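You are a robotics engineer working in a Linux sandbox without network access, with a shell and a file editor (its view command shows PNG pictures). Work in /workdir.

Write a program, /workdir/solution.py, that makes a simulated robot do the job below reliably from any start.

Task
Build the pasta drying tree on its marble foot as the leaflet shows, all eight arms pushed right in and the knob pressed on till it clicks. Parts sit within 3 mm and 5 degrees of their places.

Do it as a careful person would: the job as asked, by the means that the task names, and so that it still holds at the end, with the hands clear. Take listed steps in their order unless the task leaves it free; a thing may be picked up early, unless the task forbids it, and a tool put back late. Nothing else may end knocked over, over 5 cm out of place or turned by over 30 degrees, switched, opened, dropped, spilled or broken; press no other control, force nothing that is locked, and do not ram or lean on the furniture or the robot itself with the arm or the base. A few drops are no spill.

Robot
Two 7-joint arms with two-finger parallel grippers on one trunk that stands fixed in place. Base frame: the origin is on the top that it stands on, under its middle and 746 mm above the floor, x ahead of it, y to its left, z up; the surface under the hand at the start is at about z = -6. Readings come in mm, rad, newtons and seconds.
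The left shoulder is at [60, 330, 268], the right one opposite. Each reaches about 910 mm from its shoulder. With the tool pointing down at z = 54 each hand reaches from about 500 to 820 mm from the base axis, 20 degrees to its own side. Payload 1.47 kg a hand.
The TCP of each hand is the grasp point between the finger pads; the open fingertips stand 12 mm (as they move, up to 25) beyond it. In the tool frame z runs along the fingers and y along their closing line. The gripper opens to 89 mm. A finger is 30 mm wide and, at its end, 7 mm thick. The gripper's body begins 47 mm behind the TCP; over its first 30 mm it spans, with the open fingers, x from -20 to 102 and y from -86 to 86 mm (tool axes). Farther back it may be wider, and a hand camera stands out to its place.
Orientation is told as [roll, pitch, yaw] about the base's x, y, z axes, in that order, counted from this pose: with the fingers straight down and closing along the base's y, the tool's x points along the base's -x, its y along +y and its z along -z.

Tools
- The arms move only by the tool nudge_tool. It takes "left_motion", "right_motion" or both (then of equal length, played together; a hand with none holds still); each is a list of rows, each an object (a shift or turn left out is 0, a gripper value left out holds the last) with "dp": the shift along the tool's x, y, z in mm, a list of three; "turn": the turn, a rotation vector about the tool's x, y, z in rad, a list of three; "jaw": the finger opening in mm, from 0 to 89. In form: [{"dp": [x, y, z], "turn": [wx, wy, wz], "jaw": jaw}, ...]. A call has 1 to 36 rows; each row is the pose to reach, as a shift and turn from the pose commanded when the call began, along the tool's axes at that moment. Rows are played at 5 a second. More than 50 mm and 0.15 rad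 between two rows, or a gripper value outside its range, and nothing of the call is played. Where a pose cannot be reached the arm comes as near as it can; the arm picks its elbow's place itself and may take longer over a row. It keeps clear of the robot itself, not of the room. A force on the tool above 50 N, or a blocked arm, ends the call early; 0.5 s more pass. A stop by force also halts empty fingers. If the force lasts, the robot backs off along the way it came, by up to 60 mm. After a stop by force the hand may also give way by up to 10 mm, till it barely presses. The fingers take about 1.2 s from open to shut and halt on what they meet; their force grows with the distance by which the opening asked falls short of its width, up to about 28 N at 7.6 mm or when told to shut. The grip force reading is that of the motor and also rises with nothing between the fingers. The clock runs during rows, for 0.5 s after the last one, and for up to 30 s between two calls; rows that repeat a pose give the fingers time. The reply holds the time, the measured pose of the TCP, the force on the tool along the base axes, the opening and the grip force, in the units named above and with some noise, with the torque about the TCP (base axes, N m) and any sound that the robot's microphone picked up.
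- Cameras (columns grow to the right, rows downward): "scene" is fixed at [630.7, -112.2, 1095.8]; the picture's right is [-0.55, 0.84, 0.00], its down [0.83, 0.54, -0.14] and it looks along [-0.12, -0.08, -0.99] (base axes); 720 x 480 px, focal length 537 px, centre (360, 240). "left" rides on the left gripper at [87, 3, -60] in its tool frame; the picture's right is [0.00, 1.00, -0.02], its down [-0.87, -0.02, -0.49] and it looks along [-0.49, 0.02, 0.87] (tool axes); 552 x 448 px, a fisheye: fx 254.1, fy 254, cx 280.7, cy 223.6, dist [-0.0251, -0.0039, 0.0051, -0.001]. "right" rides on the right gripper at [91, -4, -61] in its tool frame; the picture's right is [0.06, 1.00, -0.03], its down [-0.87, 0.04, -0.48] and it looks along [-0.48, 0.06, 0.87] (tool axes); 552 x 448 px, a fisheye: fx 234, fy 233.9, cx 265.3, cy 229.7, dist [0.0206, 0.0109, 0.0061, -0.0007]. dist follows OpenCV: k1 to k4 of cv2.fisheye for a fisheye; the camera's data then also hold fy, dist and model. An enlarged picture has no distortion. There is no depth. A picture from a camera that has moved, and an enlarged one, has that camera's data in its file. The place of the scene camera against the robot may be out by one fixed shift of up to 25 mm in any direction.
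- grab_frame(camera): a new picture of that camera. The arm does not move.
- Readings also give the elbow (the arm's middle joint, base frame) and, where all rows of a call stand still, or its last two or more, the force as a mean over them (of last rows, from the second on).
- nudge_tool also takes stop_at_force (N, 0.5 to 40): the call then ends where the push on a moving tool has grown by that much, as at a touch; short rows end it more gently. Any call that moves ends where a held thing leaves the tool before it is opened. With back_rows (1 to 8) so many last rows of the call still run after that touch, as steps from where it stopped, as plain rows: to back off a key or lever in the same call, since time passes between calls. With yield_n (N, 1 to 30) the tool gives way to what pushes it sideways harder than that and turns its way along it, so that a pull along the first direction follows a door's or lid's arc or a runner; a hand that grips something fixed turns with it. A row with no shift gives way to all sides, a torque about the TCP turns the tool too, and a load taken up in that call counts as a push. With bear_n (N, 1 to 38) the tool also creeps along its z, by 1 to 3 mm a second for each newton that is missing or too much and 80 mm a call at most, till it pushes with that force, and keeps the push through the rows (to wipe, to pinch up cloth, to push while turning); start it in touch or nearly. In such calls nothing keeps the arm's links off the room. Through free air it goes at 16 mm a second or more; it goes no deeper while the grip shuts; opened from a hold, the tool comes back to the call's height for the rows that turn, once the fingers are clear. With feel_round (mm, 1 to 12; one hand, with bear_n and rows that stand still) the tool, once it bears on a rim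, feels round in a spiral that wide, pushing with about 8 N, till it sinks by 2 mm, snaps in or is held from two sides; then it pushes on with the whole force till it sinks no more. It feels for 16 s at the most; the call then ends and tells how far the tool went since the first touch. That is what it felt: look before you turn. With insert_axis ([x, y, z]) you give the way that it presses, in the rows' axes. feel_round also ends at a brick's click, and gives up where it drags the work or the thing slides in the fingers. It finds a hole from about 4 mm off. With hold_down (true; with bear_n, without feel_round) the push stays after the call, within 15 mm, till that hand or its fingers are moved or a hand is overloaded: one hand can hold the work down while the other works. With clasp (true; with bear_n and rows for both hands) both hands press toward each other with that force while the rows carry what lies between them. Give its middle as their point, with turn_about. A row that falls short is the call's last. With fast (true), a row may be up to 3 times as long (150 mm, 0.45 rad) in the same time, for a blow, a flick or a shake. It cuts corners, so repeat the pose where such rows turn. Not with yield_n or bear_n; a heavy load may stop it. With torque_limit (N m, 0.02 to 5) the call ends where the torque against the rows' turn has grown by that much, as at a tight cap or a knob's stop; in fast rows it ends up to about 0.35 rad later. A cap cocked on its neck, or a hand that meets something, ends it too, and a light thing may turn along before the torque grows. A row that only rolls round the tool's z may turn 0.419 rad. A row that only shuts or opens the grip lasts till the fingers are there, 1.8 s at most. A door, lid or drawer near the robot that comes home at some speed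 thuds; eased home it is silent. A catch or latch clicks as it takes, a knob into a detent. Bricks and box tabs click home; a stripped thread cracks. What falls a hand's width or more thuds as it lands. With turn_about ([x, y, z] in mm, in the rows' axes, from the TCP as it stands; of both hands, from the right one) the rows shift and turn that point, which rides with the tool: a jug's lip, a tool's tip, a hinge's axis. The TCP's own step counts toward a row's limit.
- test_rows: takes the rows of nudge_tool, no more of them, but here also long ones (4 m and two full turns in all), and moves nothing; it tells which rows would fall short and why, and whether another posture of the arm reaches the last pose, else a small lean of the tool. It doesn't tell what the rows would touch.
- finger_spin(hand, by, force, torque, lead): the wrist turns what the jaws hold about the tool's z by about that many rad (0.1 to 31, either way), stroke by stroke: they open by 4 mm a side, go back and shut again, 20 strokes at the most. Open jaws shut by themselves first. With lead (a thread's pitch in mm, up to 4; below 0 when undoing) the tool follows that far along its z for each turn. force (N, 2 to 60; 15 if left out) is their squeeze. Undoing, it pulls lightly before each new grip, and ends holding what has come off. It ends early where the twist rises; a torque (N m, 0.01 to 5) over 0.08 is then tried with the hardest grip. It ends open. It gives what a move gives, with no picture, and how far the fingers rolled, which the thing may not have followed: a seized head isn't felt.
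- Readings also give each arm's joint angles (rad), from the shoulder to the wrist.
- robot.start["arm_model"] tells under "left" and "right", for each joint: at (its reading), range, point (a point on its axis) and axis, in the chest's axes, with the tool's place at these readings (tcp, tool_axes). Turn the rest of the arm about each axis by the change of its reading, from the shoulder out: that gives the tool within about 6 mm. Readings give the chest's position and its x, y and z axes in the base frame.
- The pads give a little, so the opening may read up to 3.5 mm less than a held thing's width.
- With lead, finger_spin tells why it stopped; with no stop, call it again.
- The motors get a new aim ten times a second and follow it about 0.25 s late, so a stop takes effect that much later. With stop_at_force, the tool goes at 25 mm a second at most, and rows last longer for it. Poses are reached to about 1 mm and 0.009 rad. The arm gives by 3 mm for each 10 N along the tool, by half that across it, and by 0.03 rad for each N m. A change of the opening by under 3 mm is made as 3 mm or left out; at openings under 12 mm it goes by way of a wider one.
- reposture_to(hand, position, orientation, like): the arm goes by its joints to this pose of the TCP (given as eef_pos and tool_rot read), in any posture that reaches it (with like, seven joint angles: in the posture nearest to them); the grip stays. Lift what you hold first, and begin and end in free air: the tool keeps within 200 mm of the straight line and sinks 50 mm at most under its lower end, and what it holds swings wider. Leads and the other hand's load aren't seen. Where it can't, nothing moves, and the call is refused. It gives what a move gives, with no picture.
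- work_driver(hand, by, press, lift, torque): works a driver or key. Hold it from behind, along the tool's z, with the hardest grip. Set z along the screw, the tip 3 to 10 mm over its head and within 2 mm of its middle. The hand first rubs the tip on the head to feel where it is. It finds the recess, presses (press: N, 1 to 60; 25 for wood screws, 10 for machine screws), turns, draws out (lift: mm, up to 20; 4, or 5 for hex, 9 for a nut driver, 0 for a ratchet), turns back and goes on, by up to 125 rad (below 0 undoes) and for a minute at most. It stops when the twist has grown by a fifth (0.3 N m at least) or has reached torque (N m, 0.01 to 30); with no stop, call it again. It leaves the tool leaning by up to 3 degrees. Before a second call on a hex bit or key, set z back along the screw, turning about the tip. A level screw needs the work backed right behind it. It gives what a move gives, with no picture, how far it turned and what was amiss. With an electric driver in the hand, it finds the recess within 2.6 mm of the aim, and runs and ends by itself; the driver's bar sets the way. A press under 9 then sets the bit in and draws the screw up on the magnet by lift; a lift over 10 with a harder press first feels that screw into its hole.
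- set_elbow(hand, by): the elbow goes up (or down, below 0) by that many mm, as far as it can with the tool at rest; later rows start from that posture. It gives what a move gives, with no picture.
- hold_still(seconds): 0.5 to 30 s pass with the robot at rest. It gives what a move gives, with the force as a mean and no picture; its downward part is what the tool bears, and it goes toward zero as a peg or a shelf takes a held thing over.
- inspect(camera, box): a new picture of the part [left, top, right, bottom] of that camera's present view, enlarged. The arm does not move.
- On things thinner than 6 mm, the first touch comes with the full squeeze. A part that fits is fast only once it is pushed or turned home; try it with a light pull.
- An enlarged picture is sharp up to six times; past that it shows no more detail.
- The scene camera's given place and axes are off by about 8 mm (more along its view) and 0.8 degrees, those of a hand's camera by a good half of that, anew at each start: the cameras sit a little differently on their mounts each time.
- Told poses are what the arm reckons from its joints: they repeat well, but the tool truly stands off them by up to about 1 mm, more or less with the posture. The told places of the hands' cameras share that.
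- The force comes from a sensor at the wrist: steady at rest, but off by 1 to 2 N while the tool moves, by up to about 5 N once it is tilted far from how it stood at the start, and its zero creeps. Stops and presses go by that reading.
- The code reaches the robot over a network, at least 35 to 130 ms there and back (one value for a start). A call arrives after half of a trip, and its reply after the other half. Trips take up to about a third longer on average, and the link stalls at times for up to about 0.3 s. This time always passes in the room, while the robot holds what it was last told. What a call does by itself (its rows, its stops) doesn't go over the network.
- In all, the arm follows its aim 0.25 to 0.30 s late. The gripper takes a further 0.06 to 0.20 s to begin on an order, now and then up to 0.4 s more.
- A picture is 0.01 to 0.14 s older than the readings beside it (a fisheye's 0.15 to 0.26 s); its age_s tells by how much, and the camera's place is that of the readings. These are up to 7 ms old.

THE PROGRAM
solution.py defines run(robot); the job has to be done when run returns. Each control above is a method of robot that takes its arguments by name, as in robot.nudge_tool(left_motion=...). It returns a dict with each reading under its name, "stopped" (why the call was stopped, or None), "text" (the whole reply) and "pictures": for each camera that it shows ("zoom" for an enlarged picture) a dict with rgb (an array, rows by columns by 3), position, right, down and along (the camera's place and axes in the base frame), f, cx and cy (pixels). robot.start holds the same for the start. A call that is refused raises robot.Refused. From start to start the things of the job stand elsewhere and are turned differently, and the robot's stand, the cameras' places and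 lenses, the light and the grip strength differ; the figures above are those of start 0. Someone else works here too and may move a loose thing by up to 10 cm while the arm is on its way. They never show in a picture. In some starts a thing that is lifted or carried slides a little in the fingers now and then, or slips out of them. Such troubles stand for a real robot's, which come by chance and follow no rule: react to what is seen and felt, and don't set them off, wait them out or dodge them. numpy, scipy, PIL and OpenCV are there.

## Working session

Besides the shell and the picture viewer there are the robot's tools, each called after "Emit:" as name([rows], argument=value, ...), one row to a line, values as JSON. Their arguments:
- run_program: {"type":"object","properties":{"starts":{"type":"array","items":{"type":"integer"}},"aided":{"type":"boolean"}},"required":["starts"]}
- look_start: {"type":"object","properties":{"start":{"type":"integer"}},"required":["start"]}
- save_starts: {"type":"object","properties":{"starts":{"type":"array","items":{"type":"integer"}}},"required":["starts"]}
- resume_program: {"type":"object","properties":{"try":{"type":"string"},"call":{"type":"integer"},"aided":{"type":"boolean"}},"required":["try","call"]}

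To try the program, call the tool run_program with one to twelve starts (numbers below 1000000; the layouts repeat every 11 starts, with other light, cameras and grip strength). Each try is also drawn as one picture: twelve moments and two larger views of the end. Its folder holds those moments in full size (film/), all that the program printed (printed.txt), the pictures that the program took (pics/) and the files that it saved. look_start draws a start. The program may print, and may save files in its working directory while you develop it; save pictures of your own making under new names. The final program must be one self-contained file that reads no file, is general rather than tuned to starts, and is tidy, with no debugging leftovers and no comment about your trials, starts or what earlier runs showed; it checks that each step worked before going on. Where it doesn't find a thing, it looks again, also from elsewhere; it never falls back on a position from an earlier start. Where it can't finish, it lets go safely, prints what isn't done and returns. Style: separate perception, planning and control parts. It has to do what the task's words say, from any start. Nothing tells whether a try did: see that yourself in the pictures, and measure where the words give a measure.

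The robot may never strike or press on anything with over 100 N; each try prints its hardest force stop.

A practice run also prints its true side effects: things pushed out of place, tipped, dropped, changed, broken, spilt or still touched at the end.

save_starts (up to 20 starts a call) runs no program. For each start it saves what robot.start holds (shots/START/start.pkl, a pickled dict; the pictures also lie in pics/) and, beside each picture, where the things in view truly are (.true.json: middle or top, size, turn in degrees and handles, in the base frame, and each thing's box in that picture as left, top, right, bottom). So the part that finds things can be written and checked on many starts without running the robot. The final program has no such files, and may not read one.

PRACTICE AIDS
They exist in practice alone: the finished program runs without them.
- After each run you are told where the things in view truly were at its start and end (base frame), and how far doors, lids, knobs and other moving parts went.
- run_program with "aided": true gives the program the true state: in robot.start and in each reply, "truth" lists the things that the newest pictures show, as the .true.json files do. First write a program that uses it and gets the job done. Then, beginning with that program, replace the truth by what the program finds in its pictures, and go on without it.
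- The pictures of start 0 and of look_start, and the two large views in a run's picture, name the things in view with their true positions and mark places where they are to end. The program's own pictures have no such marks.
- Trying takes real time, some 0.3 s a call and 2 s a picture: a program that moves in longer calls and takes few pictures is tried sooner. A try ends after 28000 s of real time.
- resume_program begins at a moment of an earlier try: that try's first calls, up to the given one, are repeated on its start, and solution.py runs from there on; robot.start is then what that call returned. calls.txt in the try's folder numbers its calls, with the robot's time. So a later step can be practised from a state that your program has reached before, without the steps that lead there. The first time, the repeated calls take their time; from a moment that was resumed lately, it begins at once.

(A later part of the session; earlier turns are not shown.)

```bash
cd /workdir && wc -l src/*.py dev/shim.py dev/spy.py && cat build.sh && cat src/e_job.py
```

```text
   159 src/a_geometry.py
   440 src/b_perception.py
   722 src/c_planning.py
   125 src/d_control.py
   687 src/e_job.py
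    50 dev/shim.py
    39 dev/spy.py
  2222 total
#!/bin/bash
# build.sh final | dev [STEPS] | stub [STEPS]
cd /workdir
cat src/a_geometry.py src/b_perception.py src/c_planning.py src/d_control.py src/e_job.py > solution.py
if [ "$1" != final ]; then echo "VERBOSE=True; STEPS=${2:-99}; TRIES=${3:-5}" >> solution.py; cat dev/shim.py >> solution.py; fi
if [ "$1" = stub ]; then cat dev/stub.py >> solution.py; fi
if [ "$1" = dev ]; then cat dev/spy.py >> solution.py; fi
python3 -m py_compile solution.py && wc -l solution.py

# ======================================================================================
# The job
# ======================================================================================

WIDTH = {"post": POST_WIDTH, "head": 2 * NECK_RADIUS, "dowel": 2 * DOWEL_RADIUS, "knob": 2 * KNOB_RADIUS}
SURVEY_SPOTS = [(260, 170), (400, -190), (180, -60), (570, -200), (90, 130), (270, 330), (420, 20), (260, -260)]
PECKS = 1.9 * np.array([(0, 0, 0), X, -X, Y, -Y, 2 * X, -2 * X, X + Y, -X - Y, X - Y, Y - X])    # tries round a hole
SEATING_FORCE = 40.0        # more than a dowel's press fit takes
PIVOT_TORQUE = 0.22         # N m: more than pivots a dowel in its hole, less than turns the foot


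@dataclass
class Load:
    hand: str
    kind: str
    held: np.ndarray        # the part's pose in the tool's frame


class Job:
    def __init__(self, robot):
        self.rig, self.world = Rig(robot), World()
        self.sight = Sight(self.world, robot.start["pictures"], self.rig.aim)
        self.arms = {hand: ArmModel(robot.start, hand, self.sight.mounts[hand]) for hand in OTHER}
        self.planner = Planner(self.world, self.arms)
        self.tactics = Tactics(self.world, self.planner)
        self.load = None
        self.proud = None           # the hole whose dowel is started but not yet home
        self.crooked = set(range(8))
        self.knob_sits = self.knob_clicked = False
        self.tree_missed = False

    # ---- getting about

    def carried(self, hand):
        load = self.load
        return load_balls(load.kind, load.held, self.world.scale) if load and load.hand == hand else ()

    def go(self, hand, posture):
        rig, other = self.rig, OTHER[hand]
        if np.abs(rig.posture(hand) - posture).max() > 0.02:
            rods = self.planner.arm_rods(other, rig.posture(other), rig.opening(other), self.carried(other))
            route = self.planner.path(hand, rig.posture(hand), posture, rods, rig.opening(hand), self.carried(hand))
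            if route is None:
                raise Setback(f"the {hand} arm has no free way")
            rig.travel(hand, self.arms[hand], route)

    def park(self, hand):
        self.go(hand, self.planner.rest[hand])

    def begin(self, choice, what, jaw=None, alone=True):
        """Brings a hand to the first pose of a choice, with the other hand out of the way."""
        if choice.mark < 0:
            raise Setback(f"no hand can {what}")
        rig, hand = self.rig, choice.hand
        if alone:
            self.park(OTHER[hand])
        if jaw is not None and jaw < rig.opening(hand) - 8:
            rig.grip(hand, jaw)
        try:
            self.go(hand, choice.postures[0])
            rig.reach(hand, choice.poses[0], jaw=jaw)
        except Setback:
            self.planner.balked.append((hand, choice.postures[0]))
            raise
        return hand

    def get_ready(self):
        rig = self.rig
        for hand in OTHER:
            rise = max(0, HEADROOM + 50 - rig.pose(hand)[2, 3])
            rig.move(hand, shifted(rig.aim[hand], UP * rise))
        near = {hand: np.linalg.norm(origin(rig.pose(hand)) - self.arms[OTHER[hand]].base) for hand in OTHER}
        for hand in sorted(OTHER, key=near.get):
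            self.park(hand)

    # ---- looking

    def look(self, hand, points=None):
        """A picture from a hand's camera, enlarged so as to just show the points."""
        rig = self.rig
        box = None if points is None else self.sight.box(hand, rig.pose(hand), points)
        picture = rig.picture(hand, box)
        return self.sight.view(hand, {side: (rig.pose(side), rig.opening(side)) for side in OTHER}, picture)

    def survey(self, wanted):
        """Looks over the table from one place after another till it has seen so many of each kind."""
        world, sight = self.world, self.sight
        hands = [hand for hand in OTHER if not self.carried(hand)]
        found = {kind: [] for kind in wanted}
        for spot in world.missed + SURVEY_SPOTS:
            choice = best(choice for hand in hands
                          for choice in self.tactics.vantages(hand, np.r_[spot, world.table], 440, (-30, -15)))
            lacking = [kind for kind in wanted if len(found[kind]) < wanted[kind]]
            if not lacking:
                break
            if choice.mark > 0:
                view = self.look(self.begin(choice, "look", jaw=89))
                for kind in lacking:
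                    self.collect(choice.hand, kind, sight.spot(kind, view, wanted[kind] + 2), found[kind], wanted[kind])
        world.missed = []
        for kind, parts in found.items():
            if not parts:
                raise Setback(f"no {kind} is to be seen")
            world.loose[kind] = parts
            world.seen_dowels += [part.copy() for part in parts if kind == "dowel"]
            world.outline += [corner[:2] for part in parts for corner in sight.bounds(kind, part, -5)]

    def collect(self, hand, kind, guesses, found, count):
        """Adds to those found the guesses that an enlarged picture bears out."""
        for guess in guesses:
            if len(found) < count and not any(same_place(guess, other) for other in found):
                part = self.sight.fit_loose(kind, guess, [self.look(hand, self.sight.bounds(kind, guess, 28))])
                if part is not None and not any(same_place(part, other) for other in found):
                    found.append(part)

    def measure_foot(self):
        """Finds the foot, the table's height, the kit's size and how the cameras sit on the hands."""
        rig, world = self.rig, self.world
        self.survey({"foot": 1})
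        world.foot = world.loose.pop("foot")[0]
        world.foot[2, 3] = world.table + FOOT_HEIGHT
        looks = []
        for hand in OTHER:
            for choice in self.tactics.calibration_tour(hand):
                self.begin(choice, "look at the foot")
                looks.append((hand, self.look(hand, self.sight.bounds("foot", world.foot, 22))))
        offsets = self.sight.calibrate(looks)
        if offsets is None:
            raise Setback("the looks at the foot don't agree")
        for hand, offset in offsets.items():
            rig.offset[hand] = rig.offset[hand] + offset
            rig.aim[hand] = shifted(rig.aim[hand], offset)

    def find_parts(self):
        self.survey({"post": 1, "head": 1, "knob": 1, "dowel": 8})

    def find_tree(self):
        """Finds the foot again, and with it all that it carries."""
        world = self.world
        choice = best(choice for hand in OTHER if not self.carried(hand)
                      for choice in self.tactics.vantages(hand, origin(world.foot), 480, (-45, -30, -15)))
        hand = self.begin(choice, "look for the foot", jaw=89)
        foot = self.sight.hunt_foot(self.look(hand, self.sight.bounds("foot", world.foot, 100)))
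        if foot is None:
            raise Setback("the foot is not to be seen")
        shift = (origin(foot) - origin(world.foot)) * [1, 1, 0]
        world.foot = shifted(world.foot, shift)
        world.head = None if world.head is None else shifted(world.head, shift)

    def see(self, hand, kind, guess, margin, window=None):
        """The pose of the foot or of a part that stands on it."""
        view = self.look(hand, self.sight.bounds(window or kind, guess, margin))
        found = self.sight.fit(kind, guess, [view], LYING if kind == "foot" else STANDING)
        if found is None:
            self.tree_missed = True
            raise Setback(f"the {kind} is not where it was")
        return found

    def see_head(self, hand):
        world = self.world
        world.head = self.see(hand, "head", world.head, 22)
        world.foot = shifted(world.foot, (origin(world.head) - origin(world.foot)) * [1, 1, 0])

    def locate(self, hand, kind, part):
        """Puts right the pose of a loose part and of those beside it, from where the hand is and from a step aside."""
        rig, world = self.rig, self.world
        here, bounds = rig.aim[hand], self.sight.bounds(kind, part, 18)
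        views = []
        aside = self.tactics.step_aside(hand, rig.posture(hand), rig.opening(hand))
        if aside is not None:
            rig.reach(hand, here @ aside)
            views.append(self.look(hand, bounds))
            rig.reach(hand, here)
        views.append(self.look(hand, bounds))
        for other in world.loose[kind]:
            if np.linalg.norm(origin(other) - origin(part)) < 42:
                found = self.sight.fit_loose(kind, other, views)
                if found is not None:
                    other[:] = found
                elif other is part:
                    self.lose(kind, origin(part))
                    raise Setback(f"the {kind} is not where it was")

    # ---- taking and putting

    def take(self, kind, part, hands=tuple(OTHER)):
        """Looks at a loose part from close by, grips it and lifts it."""
        rig, world = self.rig, self.world
        choice = self.close_in(kind, part, hands)
        hand, (clear, over, grasp) = choice.hand, choice.poses
        rig.reach(hand, over, jaw=OPENING[kind])
        window = self.sight.bounds(kind, part, 25)
        before = self.look(hand, window) if kind == "dowel" else None
        self.grasp(hand, kind, grasp, bite(choice.option) - LEAST_BITE if kind == "dowel" else 4.5)
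        held = inverse(rig.pose(hand)) @ grasp @ choice.option
        held = pose(origin(held) * [1, 0, 1], np.cross(axis(held), axis(held) * [1, 0, 1])) @ pose(turn=turn_of(held))
        lain = rig.aim[hand]
        if kind == "dowel" and self.tactics.is_jammed(part):
            self.unhook(choice, part)
        self.load = Load(hand, kind, held)
        rig.move(hand, shifted(lain, UP * 14), over, step=6)
        self.check_load()
        if before and not self.sight.rest_stayed(part, before, self.look(hand, window)):
            world.stuck.append(part.copy())
            rig.move(hand, lain, step=3, guard=6, free=False)
            self.let_go(hand, OPENING[kind], over)
            raise Setback("the rest came up with the dowel")
        world.loose[kind] = [other for other in world.loose[kind] if other is not part]
        rig.reach(hand, clear, step=15)

    def close_in(self, kind, part, hands):
        """Brings a hand over a loose part; gives the way to take it as it is seen from there."""
        choice = self.tactics.taking(kind, part, hands)
        for _ in range(3):
            hand = self.begin(choice, f"take the {kind}", jaw=56)
            self.locate(hand, kind, part)
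            choice = self.tactics.taking(kind, part, hands, like=choice)
            if choice.hand == hand and np.abs(choice.postures[0] - self.rig.posture(hand)).max() < ALIKE + 0.1:
                return choice
        raise Setback(f"no grip on the {kind} holds up to a close look")

    def grasp(self, hand, kind, tool, slack=4.5):
        """Lowers the open fingers round a part, to within slack of a pose, and shuts them on it."""
        rig = self.rig
        idle = rig.force(hand)
        for _ in range(2):
            rig.move(hand, tool, step=3, guard=5, free=False)
            self.ease(hand, idle)
            if rig.pose(hand)[2, 3] - tool[2, 3] < slack:
                break
        else:
            self.world.futile.append(tool)
            raise Setback(f"the fingers met something above the {kind}")
        width = rig.grip(hand, 0)
        if not -4 < width - WIDTH[kind] * self.world.scale < 2.5:
            self.world.futile.append(tool)
            raise Setback(f"the fingers shut to {width} mm, which is not the {kind}")

    def unhook(self, taking, dowel):
        """Works a gripped dowel out from between the lugs while the other hand's fingertips hold the rest down."""
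        rig, hand = self.rig, taking.hand
        choice = self.tactics.pinning(taking, dowel)
        if choice.mark < 0:
            return
        helper = self.begin(choice, "hold the rest down", jaw=0, alone=False)
        clear, over, touch = choice.poses
        self.world.futile.append(touch)
        rig.reach(helper, over, step=12)
        rig.move(helper, shifted(touch, -UP * 14), step=2, guard=12, free=False)
        for move in [move @ rig.aim[hand] for move in self.tactics.unhooking(dowel)]:
            rig.move(hand, move, step=1.2, free=False)
        rig.move(helper, over, clear, step=12)

    def ease(self, hand, idle):
        """Lifts a hand that bears on something till it just doesn't."""
        for _ in range(3):
            push = (self.rig.force(hand) - idle)[2]
            if push < 1.2:
                return
            self.rig.move(hand, shifted(self.rig.aim[hand], UP * (0.7 + push / 3)), free=False)

    def lose(self, kind, near):
        self.world.loose[kind] = []
        self.world.missed.append(near[:2])

    def need(self, kind, count=1):
        if not self.world.loose[kind]:
            self.survey({kind: count})

    def check_load(self):
        load = self.load
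        if self.rig.opening(load.hand) < WIDTH[load.kind] * self.world.scale - 5:
            self.load = None
            self.lose(load.kind, origin(self.rig.pose(load.hand)))
            raise Setback(f"the {load.kind} slipped out of the fingers")

    def check_hold(self):
        """Sees with the carrying hand's camera how its load lies in the fingers."""
        self.check_load()
        load, tool = self.load, self.rig.pose(self.load.hand)
        view = self.look(load.hand, self.sight.bounds(load.kind, tool @ load.held, 10, held=load.kind != "dowel"))
        self.fit_load(view, (HELD, SLID))

    def fit_load(self, view, spreads):
        view = view.within(self.rig.pose(self.load.hand))
        for spread in spreads:
            held = self.sight.fit(self.load.kind, self.load.held, [view], spread)
            if held is not None:
                self.load.held = held
                return True
        return False

    def aim_load(self, goal, at, step=15):
        """Brings the load to a pose, truest at this height on its axis."""
        rig, load = self.rig, self.load
        rig.reach(load.hand, goal @ inverse(load.held), step=step)
        error = self.world.on_axis(goal, at) - self.world.on_axis(rig.pose(load.hand) @ load.held, at)
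        if np.linalg.norm(error) > 0.45:
            rig.reach(load.hand, shifted(rig.aim[load.hand], error))
< truncated lines 318-404 >
...lf.check_hold()
            goal = change @ shifted(turned(home, origin(home), twist), offset)
            if self.lower(goal, 0, TENON_LENGTH * world.scale, 6) < 6:
                break
            rig.reach(hand, shifted(rig.aim[hand], UP * 12), step=10)
        else:
            raise Setback("the head won't go onto the post")
        rig.move(hand, goal @ inverse(self.load.held), free=False)
        world.head = change @ world.foot @ pose(UP * (POST_LENGTH - 2 * TENON_LENGTH) * world.scale)
        self.let_go(hand, OPENING["head"], shifted(rig.aim[hand], UP * 55))
        self.see_head(hand)

    def free_knob(self):
        """Moves the knob aside if the tree's arms would keep the hands from it."""
        if not self.load:
            self.need("knob")
            if self.tactics.knob_is_handy(self.world.loose["knob"][0]):
                return
            self.take("knob", self.world.loose["knob"][0])
        self.put_down()

    def turn_tree(self, angle):
        """Turns the whole tree on the table by one of its arms, and keeps it from wandering off its site."""
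        rig, world = self.rig, self.world
        if not angle:
            return
        choice = self.tactics.turning(angle, [hand for hand in OTHER if not self.carried(hand)])
        hand = self.begin(choice, "turn the tree", jaw=PEEPING)
        self.see_head(hand)
        grip, lag = self.tactics.root_grip(*choice.option), np.sign(angle) * TURN_LAG
        homeward = np.clip(origin(world.stand) - origin(world.head), -15, 15) * [1, 1, 0]
        self.grasp(hand, "dowel", grip)
        way = [shifted(turned(rig.aim[hand], origin(world.head), share * (angle + lag)), share * homeward)
               for share in np.linspace(0, 1, 9)[1:]]
        rig.move(hand, *way, step=6, free=False)
        world.head = turned(rig.pose(hand), origin(rig.pose(hand)), -lag) @ inverse(grip) @ world.head
        self.let_go(hand, PEEPING, shifted(rig.aim[hand], UP * 50))
        self.see_head(hand)

    def fetch_dowel(self):
        """Takes a dowel, unless one is in hand, with the tree turned so that a hole is within easy reach."""
        if not self.load:
            self.need("dowel", 8 - len(self.world.filled))
            angle, hand, dowel = self.tactics.next_arm()
            self.turn_tree(angle)
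            self.take("dowel", dowel, [hand])
        self.check_hold()
        self.turn_tree(self.tactics.turn_for(self.load.hand, self.load.held))

    def fit_arm(self, count):
        """Sees to it that so many arms are home."""
        rig, world = self.rig, self.world
        if self.proud is not None:
            ways = [self.tactics.fitting(hand, self.proud) for hand in OTHER]
        elif len(world.filled) >= count:
            return
        else:
            self.fetch_dowel()
            ways = [self.tactics.fitting(self.load.hand, hole, self.load.held) for hole in self.tactics.open_holes()]
        fit, hold = max(ways, key=lambda pair: pair[0].mark)
        hand = self.begin(fit, "bring the dowel to a hole")
        holder = self.hold_head(hold)
        if self.proud is None:
            self.enter_dowel(hand, holder, fit.option)
        self.press_dowel(hand, holder, fit.option)
        self.let_go(holder, OPENING["head"], shifted(rig.aim[holder], UP * 55))

    def hold_head(self, hold):
        holder = self.begin(hold, "hold the head", jaw=OPENING["head"], alone=False)
        self.see_head(holder)
        grip = self.tactics.neck_grip(bearing(axis(hold.poses[0], 0)))
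        self.rig.reach(holder, shifted(grip, UP * 28))
        self.grasp(holder, "head", grip)
        return holder

    def sight_dowel(self, hand, holder, hole):
        """Sees the head and the carried dowel with the same camera, that of the hand that holds the head."""
        rig, world, load = self.rig, self.world, self.load
        self.check_hold()
        self.see_head(holder)
        ahead = world.seat(hole) @ pose(UP * (HOLE_DEPTH * world.scale + 14))
        rig.reach(hand, ahead @ inverse(load.held), step=12)
        self.check_load()
        if not self.fit_load(self.look(holder, self.sight.bounds("dowel", ahead, 14, held=True)), (CHECKED, HELD)):
            raise Setback("the dowel is not to be seen in the fingers")

    def enter_dowel(self, hand, holder, hole):
        """Starts the carried dowel in its hole, firmly enough to stay there, and lets go of it."""
        rig, world = self.rig, self.world
        for offset in PECKS:
            self.sight_dowel(hand, holder, hole)
            seat = world.seat(hole)
            self.aim_load(seat @ pose(offset + UP * (HOLE_DEPTH * world.scale + 4)), -DOWEL_LENGTH / 2)
            before = rig.aim[hand]
            if self.feed(hand, holder, axis(seat)) - 4 > 5:
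                world.filled.add(hole)
                self.proud = hole
                self.let_go(hand, 26, shifted(rig.aim[hand], 45 * axis(seat)))
                return
            rig.reach(hand, shifted(before, 10 * axis(seat)), step=5)
        raise Setback("the dowel won't go into its hole")

    def feed(self, hand, holder, out):
        """Moves the dowel on, yielding sideways, till it meets a firm resistance. Tells how far it went."""
        rig = self.rig
        idle, apart = rig.force(hand), origin(rig.pose(hand)) - origin(rig.pose(holder))
        shift = -10 * out
        for _ in range(8):
            rig.reach(hand, shifted(rig.aim[hand], shift), step=2, free=False)
            self.check_load()
            push = rig.force(hand) - idle
            force, went = push @ out, (apart - origin(rig.pose(hand)) + origin(rig.pose(holder))) @ out
            print('    feed', np.round([force, went - 4], 1), push - force * out)
            if force > 13 or went > 18 or (force > 6 and went < 8):
                break
            shift = np.clip((push - force * out) / 4, -1, 1) - np.clip((15 - force) / 2, 2, 5) * out
        rig.reach(hand, shifted(rig.aim[hand], out * force / 2), step=3, free=False)
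        return went

    def press_dowel(self, hand, holder, hole):
        """Pushes a started dowel home by its end, against the hand on the neck."""
        rig, world = self.rig, self.world
        seat = world.seat(hole)
        behind = self.tactics.push_pose(seat @ pose(UP * (HOLE_DEPTH * world.scale + 2)))
        rig.reach(hand, behind)
        rig.grip(hand, 0)
        rest = origin(rig.aim[holder])
        for _ in range(3):
            short = self.push_end(hand, holder, seat)
            rig.move_both({hand: origin(behind) - origin(rig.aim[hand]), holder: rest - origin(rig.aim[holder])}, 5)
            if short < 0.5:
                break
        rig.reach(hand, shifted(rig.aim[hand], UP * 50))
        if short >= 0.5:
            raise Setback("the dowel won't go right in")
        self.proud = None
        if short == -np.inf:
            world.filled.remove(hole)
            self.lose("dowel", origin(seat))
            raise Setback("the dowel has fallen out of its hole")

    def push_end(self, hand, holder, seat):
        """Pushes harder and harder. The holder keeps its place; the pusher yields so as not to bend the
        dowel, which would jam. Tells how far short of home it stopped: -inf if there was nothing to push."""
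        rig, out = self.rig, axis(seat)
        idle, idle_moment, holder_idle = rig.force(hand), rig.moment(hand), rig.force(holder)
        anchor, root = origin(rig.pose(holder)), self.world.on_axis(seat, DOWEL_ROOT)
        length = np.linalg.norm(origin(self.tactics.push_pose(seat)) - root)
        shifts, hard_at = {hand: -20 * out, holder: 4 * out}, []
        for _ in range(18):
            if not rig.move_both(shifts, int(np.linalg.norm(shifts[hand]) / 4) + 1):
                break
            push, give = rig.force(hand) - idle, anchor - origin(rig.pose(holder))
            lever = origin(rig.pose(hand)) + give - root
            bending = 1000 * (rig.moment(hand) - idle_moment) + np.cross(lever, push)
            sideways = np.cross(bending, lever) / (lever @ lever)
            force, short = push @ out, np.linalg.norm(lever) - length
            print('    press', np.round([force, short], 1), sideways, (rig.force(holder) - holder_idle)[2].round(1))
            if short < -6 and force < 3:
                return -np.inf
            hard_at = hard_at + [short] if force > SEATING_FORCE - 8 else []
            if len(hard_at) > 2 and force > SEATING_FORCE and short < 0.5 and hard_at[-3] - short < 0.7:
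                return short
            advance = np.clip((SEATING_FORCE + 4 - force) / 2, -2, 7)
            give[2] = np.clip((rig.force(holder) - holder_idle)[2] / 6, -1, 1)
            shifts = {hand: (give @ out - advance) * out + np.clip((2.5 if short > 0 else 1) * sideways, -3, 3),
                      holder: give + 0.25 * advance * unit(out * [1, 1, 0])}
        return np.inf

    def true_arms(self):
        """Pivots each dowel from one end of the sideways play in its hole to the other, and then to the middle."""
        rig, world = self.rig, self.world
        while self.crooked:
            choice = handiest(self.tactics.turnings(self.crooked, [0, 0.2, -0.2]), rig.postures())
            if choice.mark < 0:
                return
            hand = self.begin(choice, "set an arm straight", jaw=PEEPING)
            self.see_head(hand)
            self.grasp(hand, "dowel", self.tactics.root_grip(*choice.option))
            start = rig.aim[hand]
            stops = self.feel_play(hand, PIVOT_TORQUE)
            print('    stops', choice.option, np.degrees(stops))
            rig.move(hand, turned(start, origin(world.head), stops[0] - 1.6 * DOWEL_PLAY), step=2, free=False)
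            self.crooked.remove(choice.option[0])
            self.let_go(hand, PEEPING, shifted(rig.aim[hand], UP * 50))

    def feel_play(self, hand, torque):
        """Turns a hand round the head's axis, one way and then the other. Tells at which angles it met the torque."""
        rig, start, stops = self.rig, self.rig.aim[hand], []
        for angle in (17 * DEG, -20 * DEG):
            rig.twist(hand, origin(self.world.head), angle, torque)
            stops.append(turn_of(rig.pose(hand) @ inverse(start))[2])
        return stops

    def set_knob(self):
        rig, world = self.rig, self.world
        if self.knob_sits:
            return
        choice, home = self.bring("knob")
        hand = choice.hand
        self.see_head(hand)
        home = shifted(home, world.on_axis(world.head, NECK_TOP) - origin(home))
        for offset in PECKS:
            self.check_hold()
            if self.lower(shifted(home, choice.poses[0][:3, :3] @ offset), 0, (PEG_TOP - NECK_TOP) * world.scale, 4) < 7:
                break
            rig.reach(hand, shifted(rig.aim[hand], UP * 20), step=10)
        else:
            raise Setback("the knob won't go onto its peg")
        self.knob_sits, self.knob_clicked = True, rig.heard("snap", "click")
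        self.let_go(hand, OPENING["knob"], shifted(rig.aim[hand], UP * 45))

    def press_knob(self):
        """Presses on the knob with the shut fingertips, harder and harder, till it has clicked."""
        rig = self.rig
        choice = self.tactics.from_above(NECK_TOP + KNOB_HEIGHT, 0, rig.postures())
        hand, top = self.begin(choice, "press the knob", jaw=0), choice.poses[1]
        rig.reach(hand, shifted(top, UP * 10), step=10)
        idle, sink = rig.force(hand), 12
        for _ in range(12):
            astray = (origin(top) - origin(rig.pose(hand))) * [1, 1, 0]
            rig.move(hand, shifted(rig.aim[hand], astray - UP * sink), step=3, free=False)
            force = (rig.force(hand) - idle)[2]
            self.knob_clicked |= rig.heard("snap", "click")
            print('    knob', np.round([force, rig.pose(hand)[2, 3] - top[2, 3]], 1), self.knob_clicked)
            if force > (20 if self.knob_clicked else SEATING_FORCE):
                break
            sink = np.clip((SEATING_FORCE + 3 - force) / 3, 1, 4)
        rig.reach(hand, choice.poses[0], step=10)
        if not self.knob_clicked:
            raise Setback("the knob has not clicked")

    def square_head(self):
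        """Turns the head to the middle of the play that the post has in it and in the foot."""
        rig = self.rig
        choice = self.tactics.from_above(DISC_TOP + 2, OPENING["head"], rig.postures())
        hand = self.begin(choice, "turn the head", jaw=OPENING["head"])
        self.grasp(hand, "head", choice.poses[1])
        start = rig.aim[hand]
        stops = self.feel_play(hand, PIVOT_TORQUE / 2)
        print('    twist', np.degrees(stops))
        rig.move(hand, turned(start, origin(self.world.head), np.mean(stops)), step=2, free=False)
        self.let_go(hand, OPENING["head"], shifted(rig.aim[hand], UP * 65))

    def clear_hands(self):
        for hand in OTHER:
            self.park(hand)

    # ---- setbacks

    def draw_back(self):
        """Empty hands let go of what they steady, and both hands rise."""
        rig = self.rig
        if self.load:
            with suppress(Setback):
                self.check_load()
        for hand in OTHER:
            if not self.carried(hand) and 3 < rig.opening(hand) < 80 and rig.reading[f"{hand}_grasp_force"] > 8:
                rig.grip(hand, rig.opening(hand) + 9)
            if rig.pose(hand)[2, 3] < HEADROOM:
                rig.move(hand, shifted(rig.aim[hand], UP * 25), backed(shifted(rig.aim[hand], UP * 25), 35), step=10)

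    def attempt(self, step, tries=12):
        for count in range(1, tries + 1):
            try:
                if count > 1:
                    self.draw_back()
                if self.tree_missed:
                    self.tree_missed = False
                    self.find_tree()
                if self.load and count % 3 == 0:
                    self.put_down()
                step()
                return True
            except Setback as trouble:
                print(f"Setback: {trouble}.")
        return False

    def steps(self):
        return ([("raising the hands", self.get_ready), ("finding the foot", self.measure_foot),
                 ("finding the parts", self.find_parts), ("the post", self.set_post), ("the head", self.set_head),
                 ("laying the knob ready", self.free_knob)]
                + [(f"arm {count}", partial(self.fit_arm, count)) for count in range(1, 9)]
                + [("setting the arms straight", self.true_arms), ("the knob", self.set_knob),
                   ("pressing the knob on", self.press_knob), ("squaring the head", self.square_head)])

    def leave(self):
        if self.load:
            self.put_down()
        self.clear_hands()


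def run(robot):
    job = Job(robot)
    steps = job.steps()
    while steps and job.attempt(steps[0][1]):
        steps.pop(0)
    if steps:
        print("Not done:", ", ".join(name for name, _ in steps))
        job.attempt(job.draw_back)
    job.attempt(job.leave)
```

```bash
cd /workdir && sed -n 316,408p src/e_job.py; cat dev/shim.py; cat dev/spy.py; cat rep.sh
```

```text
    def bring(self, kind):
        """Takes the post, head or knob, unless it is in hand, and carries it over its place."""
        if not self.load:
            self.need(kind)
            self.take(kind, self.world.loose[kind][0])
        choice = self.tactics.mounting(self.load.hand, kind, self.load.held)
        self.begin(choice, f"mount the {kind}")
        self.check_load()
        return choice, choice.poses[1] @ self.load.held

    def put_down(self):
        """Puts the load on a free spot of the table from which it is easily taken."""
        rig, load = self.rig, self.load
        choice = self.tactics.putting(load.hand, load.kind, load.held)
        hand = self.begin(choice, f"put the {load.kind} down")
        self.check_hold()
        self.aim_load(shifted(choice.option, UP * 10), 0)
        idle = rig.force(hand)
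        rig.move(hand, shifted(rig.aim[hand], -UP * 13), step=2, guard=3, free=False)
        self.ease(hand, idle)
        self.world.loose[load.kind].append(choice.option)
        self.let_go(hand, OPENING[load.kind], shifted(rig.aim[hand], UP * 15), choice.poses[0])

    # ---- the steps

    def set_post(self):
        rig, world = self.rig, self.world
        if world.post_stands:
            return
        world.stand = self.tactics.stand()
        choice, home = self.bring("post")
        hand = choice.hand
        foot = self.see(hand, "foot", world.foot, 14, "socket")
        foot = pose(origin(foot), UP * bearing(axis(foot, 0)))
        home, world.foot = foot @ inverse(world.foot) @ home, foot
        for offset in PECKS:
            self.check_hold()
            if self.lower(home @ pose(offset), -POST_LENGTH / 2, TENON_LENGTH * world.scale, 14) < 4:
                break
            rig.reach(hand, shifted(rig.aim[hand], UP * 25), step=10)
        else:
            raise Setback("the post won't go into the foot")
        self.shift_foot(hand, home)
        world.post_stands = True
        self.let_go(hand, OPENING["post"], backed(rig.aim[hand], 70))

    def shift_foot(self, hand, post):
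        """Slides the foot by the post to where the tree has room."""
        rig, world = self.rig, self.world
        grip = post @ inverse(self.load.held)
        shift, angle = origin(world.stand) - origin(world.foot), turn_of(inverse(world.foot) @ world.stand)[2]
        shift[2] = 0
        if np.linalg.norm(shift) > 6 or abs(angle) > 8 * DEG:
            play = unit(shift + 1e-6) * min(7, np.linalg.norm(shift) / 2)
            beyond = angle + 3.5 * DEG * np.sign(angle) * (abs(angle) > 8 * DEG)
            way = [shifted(turned(grip, origin(post), share * beyond), share * (shift + play))
                   for share in (0, 0.5, 1)]
            rig.move(hand, *way, step=6, free=False)
            grip, world.foot = (shifted(turned(thing, origin(post), angle), shift) for thing in (grip, world.foot))
        rig.move(hand, grip, step=6, free=False)

    def set_head(self):
        rig, world = self.rig, self.world
        if world.head is not None:
            return
        choice, home = self.bring("head")
        hand = choice.hand
        post = world.foot @ pose(UP * (POST_LENGTH / 2 - TENON_LENGTH) * world.scale)
        rig.reach(hand, choice.poses[0] @ pose(-X * 50))
        change = self.see(hand, "post", post, 20) @ inverse(post)
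        for offset, twist in itertools.product(PECKS, (0, choice.option)):
            self.check_hold()
            goal = change @ shifted(turned(home, origin(home), twist), offset)
            if self.lower(goal, 0, TENON_LENGTH * world.scale, 6) < 6:
                break
            rig.reach(hand, shifted(rig.aim[hand], UP * 12), step=10)
        else:
            raise Setback("the head won't go onto the post")
        rig.move(hand, goal @ inverse(self.load.held), free=False)
        world.head = change @ world.foot @ pose(UP * (POST_LENGTH - 2 * TENON_LENGTH) * world.scale)
        self.let_go(hand, OPENING["head"], shifted(rig.aim[hand], UP * 55))
        self.see_head(hand)

    def free_knob(self):
        """Moves the knob aside if the tree's arms would keep the hands from it."""
        if not self.load:
            self.need("knob")
            if self.tactics.knob_is_handy(self.world.loose["knob"][0]):
                return
            self.take("knob", self.world.loose["knob"][0])
        self.put_down()

    def turn_tree(self, angle):

# ---------------- dev shim
import pickle as _pk, time as _tm, traceback as _tb, sys as _sys
np.set_printoptions(precision=1,suppress=True,linewidth=220)
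D=type('D',(),dict(n=0,truth=[],log=[],t0=_tm.time(),job=None))
_call=Rig.call
def call(self,control,**a):
    try: r=_call(self,control,**a)
    except Setback:
        print('   . REFUSED',control,{k:np.round(v,2).tolist() for k,v in a.items() if k in('position','orientation','like')},self.posture(a['hand']).tolist() if 'hand' in a else ''); raise
    D.n+=1
    if r.get('pictures'):
        for k,p in r['pictures'].items(): p['n']=D.n; p['name']=k; p['truth']=r.get('truth')
        if r.get('truth'): D.truth=r['truth']
    elif VERBOSE:
        f=_sys._getframe(1)
        while f.f_code.co_name in('move','reach','travel','go','grip','move_both','begin'): f=f.f_back
        for h in [h for h in OTHER if h+'_motion' in a or a.get('hand')==h]:
            ex=[x[:150] for x in r['text'].split('\n') if not x.startswith(('left_','right_','chest','time','head pan')) and 'joints allow' not in x]
            print('   .',D.n,f.f_code.co_name,control[:3],h[0],r['time'],np.array(r[h+'_eef_pos']),'F',self.force(h),'M',r[h+'_moment'],'o',r[h+'_opening'],('dq %.2f'%np.abs(self.posture(h)-a['like']).max()) if 'like' in a else '',ex or '')
    return r
Rig.call=call
NAMES={'foot':'marble foot','socket':'marble foot','post':'square post','head':'round head','dowel':'dowel arm','knob':'green knob'}
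def true_pose(kind,t,w,guess=None):
    c=np.array(t['centre'],float); y=t['yaw']*DEG; s=w.scale
    def near(y,per): return y if guess is None else bearing(axis(guess,0))+wrap(y-bearing(axis(guess,0)),per)
    if kind in('foot','socket'): return pose([c[0],c[1],(c[2]+13*s+t['foot_top_z'][1])/2],UP*near(y,np.pi/2))
    if kind=='head': return pose(c-UP*38.5*s,UP*near(y,np.pi/4))
    if kind=='knob': return pose(c-UP*14.5*s,UP*near(0,1e-6))
    if kind=='post' and (t['tilt']<30 or t['tilt']>150): return pose(c,UP*near(y,np.pi/2))
    d=heading(y+(np.pi/2 if kind=='post' else 0))
    if guess is not None and d@axis(guess)<0: d=-d
    return pose_along(c,d)
def vmeta(v): return dict(n=v.picture['n'],name=v.picture['name'],camera=v.camera,hands=list(v.hands),truth=v.picture['truth'])
def wmeta(w): return _pk.loads(_pk.dumps(vars(w)))
def state(job): return _pk.loads(_pk.dumps(dict(world=vars(job.world),mounts=job.sight.mounts,offset=job.rig.offset,aim=job.rig.aim,call=D.n)))
def run(robot):
    job=D.job=Job(robot)
    try:
        for k,(name,step) in enumerate(job.steps()[:STEPS]):
            print('##',name.replace(' ','_'),'call',D.n,'t',job.rig.reading['time'],'real',int(_tm.time()-D.t0))
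            D.log.append(dict(f='state',step=k,views=[],**state(job)))
            if not job.attempt(step,TRIES): print('GAVE UP'); break
        else:
            if STEPS>20: job.attempt(job.leave)
    except Exception: print(_tb.format_exc()[-1500:])
    try: D.log.append(dict(f='end',views=[],truth=sum([robot.grab_frame(camera=c).get('truth') or [] for c in('scene','left','right')],[]),world=wmeta(job.world)))
    except Exception: pass
    _pk.dump(D.log,open('log.pkl','wb'))
    print(' '*2000+'\n'+'## end call',D.n,'t',job.rig.reading['time'],'real',int(_tm.time()-D.t0),'cpu',int(_tm.process_time()),'filled',len(job.world.filled))

# ---------------- spy
_Fit=Fit.__init__
def _fit(self,shape,guess,views,spread):
    _Fit(self,shape,guess,views,spread)
    f=_sys._getframe(1)
    while f.f_code.co_name in('fit','fit_loose','see','<listcomp>','fit_load'): f=f.f_back
    who=f.f_code.co_name; w=D.job.world; k=shape.kind; err=''
    held=who in('check_hold','sight_dowel'); tool=D.job.rig.pose(D.job.load.hand) if held else f.f_locals['tool'] if who=='misalignment' else np.eye(4)
    P=tool@self.part
    ts=[t for t in views[-1].picture.get('truth') or [] if t['name']==NAMES[k]]
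    if ts:
        mid=w.on_axis(P,{'foot':-13,'head':38.5,'knob':14.5}.get(k,0))
        t=min(ts,key=lambda t:np.linalg.norm(mid-t['centre'])); T=true_pose(k,t,w,P)
        up=k in('foot','head') or k=='post' and abs(P[2,2])>.8
        err='err %s yaw %.1f tilt %.1f/%s'%(mid-t['centre'],wrap(bearing(axis(P,0 if up else 2))-bearing(axis(T,0 if up else 2)))/DEG,np.degrees(np.arccos(np.clip(P[2,2],-1,1))),t['tilt'])
    c=inverse(guess)@self.part
    print('  fit',who,k,'n',[v.picture['n'] for v in views],'mark %.2f'%self.mark,'at',origin(P),'moved',origin(self.part)-origin(guess),turn_of(c)/DEG,err)
    D.log.append(dict(f='fit',who=who,kind=k,guess=guess.copy(),part=self.part.copy(),mark=self.mark,spread=spread,views=[vmeta(v) for v in views],world=wmeta(w),tool=tool))
Fit.__init__=_fit
def _wrap(name,show):
    fn=getattr(Sight,name)
    def g(self,*a):
        self.debug=None; w=wmeta(self.world); m=dict(self.mounts); r=fn(self,*a); show(self,r,w,m,*a); return r
    g.__code__=g.__code__.replace(co_name=name); setattr(Sight,name,g)
_wrap('fit_loose',lambda S,r,w,m,*a: S.debug is not None and print('  fit   colour %.2f'%S.debug,r is not None))
def _rs(S,r,w,m,d,a,b):
    f=lambda v:[(t['centre'],t['yaw'],t['tilt']) for t in v.picture['truth'] or [] if 'rest' in t['name'] and np.linalg.norm(t['centre']-origin(d))<120]
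    if not r or D.job.tactics.is_jammed(d): print('lift',origin(d),f(a),f(b))
    print('  rest',r,'%.2f %.2f'%S.debug); D.log.append(dict(f='rest',part=d.copy(),views=[vmeta(a),vmeta(b)],world=w))
_wrap('rest_stayed',_rs)
_wrap('spot',lambda S,r,w,m,k,v,n: D.log.append(dict(f='spot',kind=k,views=[vmeta(v)],world=w,found=r)))
def _cal(S,r,w0,m,looks):
    D.log.append(dict(f='calibrate',views=[vmeta(v) for h,v in looks],who=[h for h,v in looks],world=w0,mounts=m))
    w=S.world; sol,fits=S.debug
    ts=[t for h,v in looks for t in v.picture['truth'] or [] if t['name']=='marble foot']
    print('calib',len(fits),'of',len(looks),'foot',origin(w.foot),'table %.1f D %.1f'%(w.table,170*w.scale),[(t['centre'],t['foot_top_z'],t['size'][0]) for t in ts[:1]],'rms',np.sqrt((sol.fun[18:].reshape(-1,6)**2).mean(0)))
    print('  fit  mounts',(sol.x[5:].reshape(2,3,3)*[[4],[.4],[.6]]).ravel().round(1))
_wrap('calibrate',_cal)
#!/bin/bash
for r in "$@"; do echo -n "=== ${r:5}"; grep -a "^## \|^Setback\|^lift\|^  rest False\|GAVE\|Error\|REFUSED" $r/printed.txt | sed 's/^   . REFUSED.*/REFUSED/' | cut -c1-150 | uniq -c | awk '$2=="##"{step=$3"("$5")"; next}{n=$1; $1=""; if(step){printf "\n %s",step; step=""}; printf " |%s%s",$0,(n>1?" x"n:"")}END{print ""}' | sed 's/Setback: //g; s/\.0\b//g'; done
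```

```bash
cd /workdir && ./build.sh dev 99 8
```

```text
2223 solution.py
```

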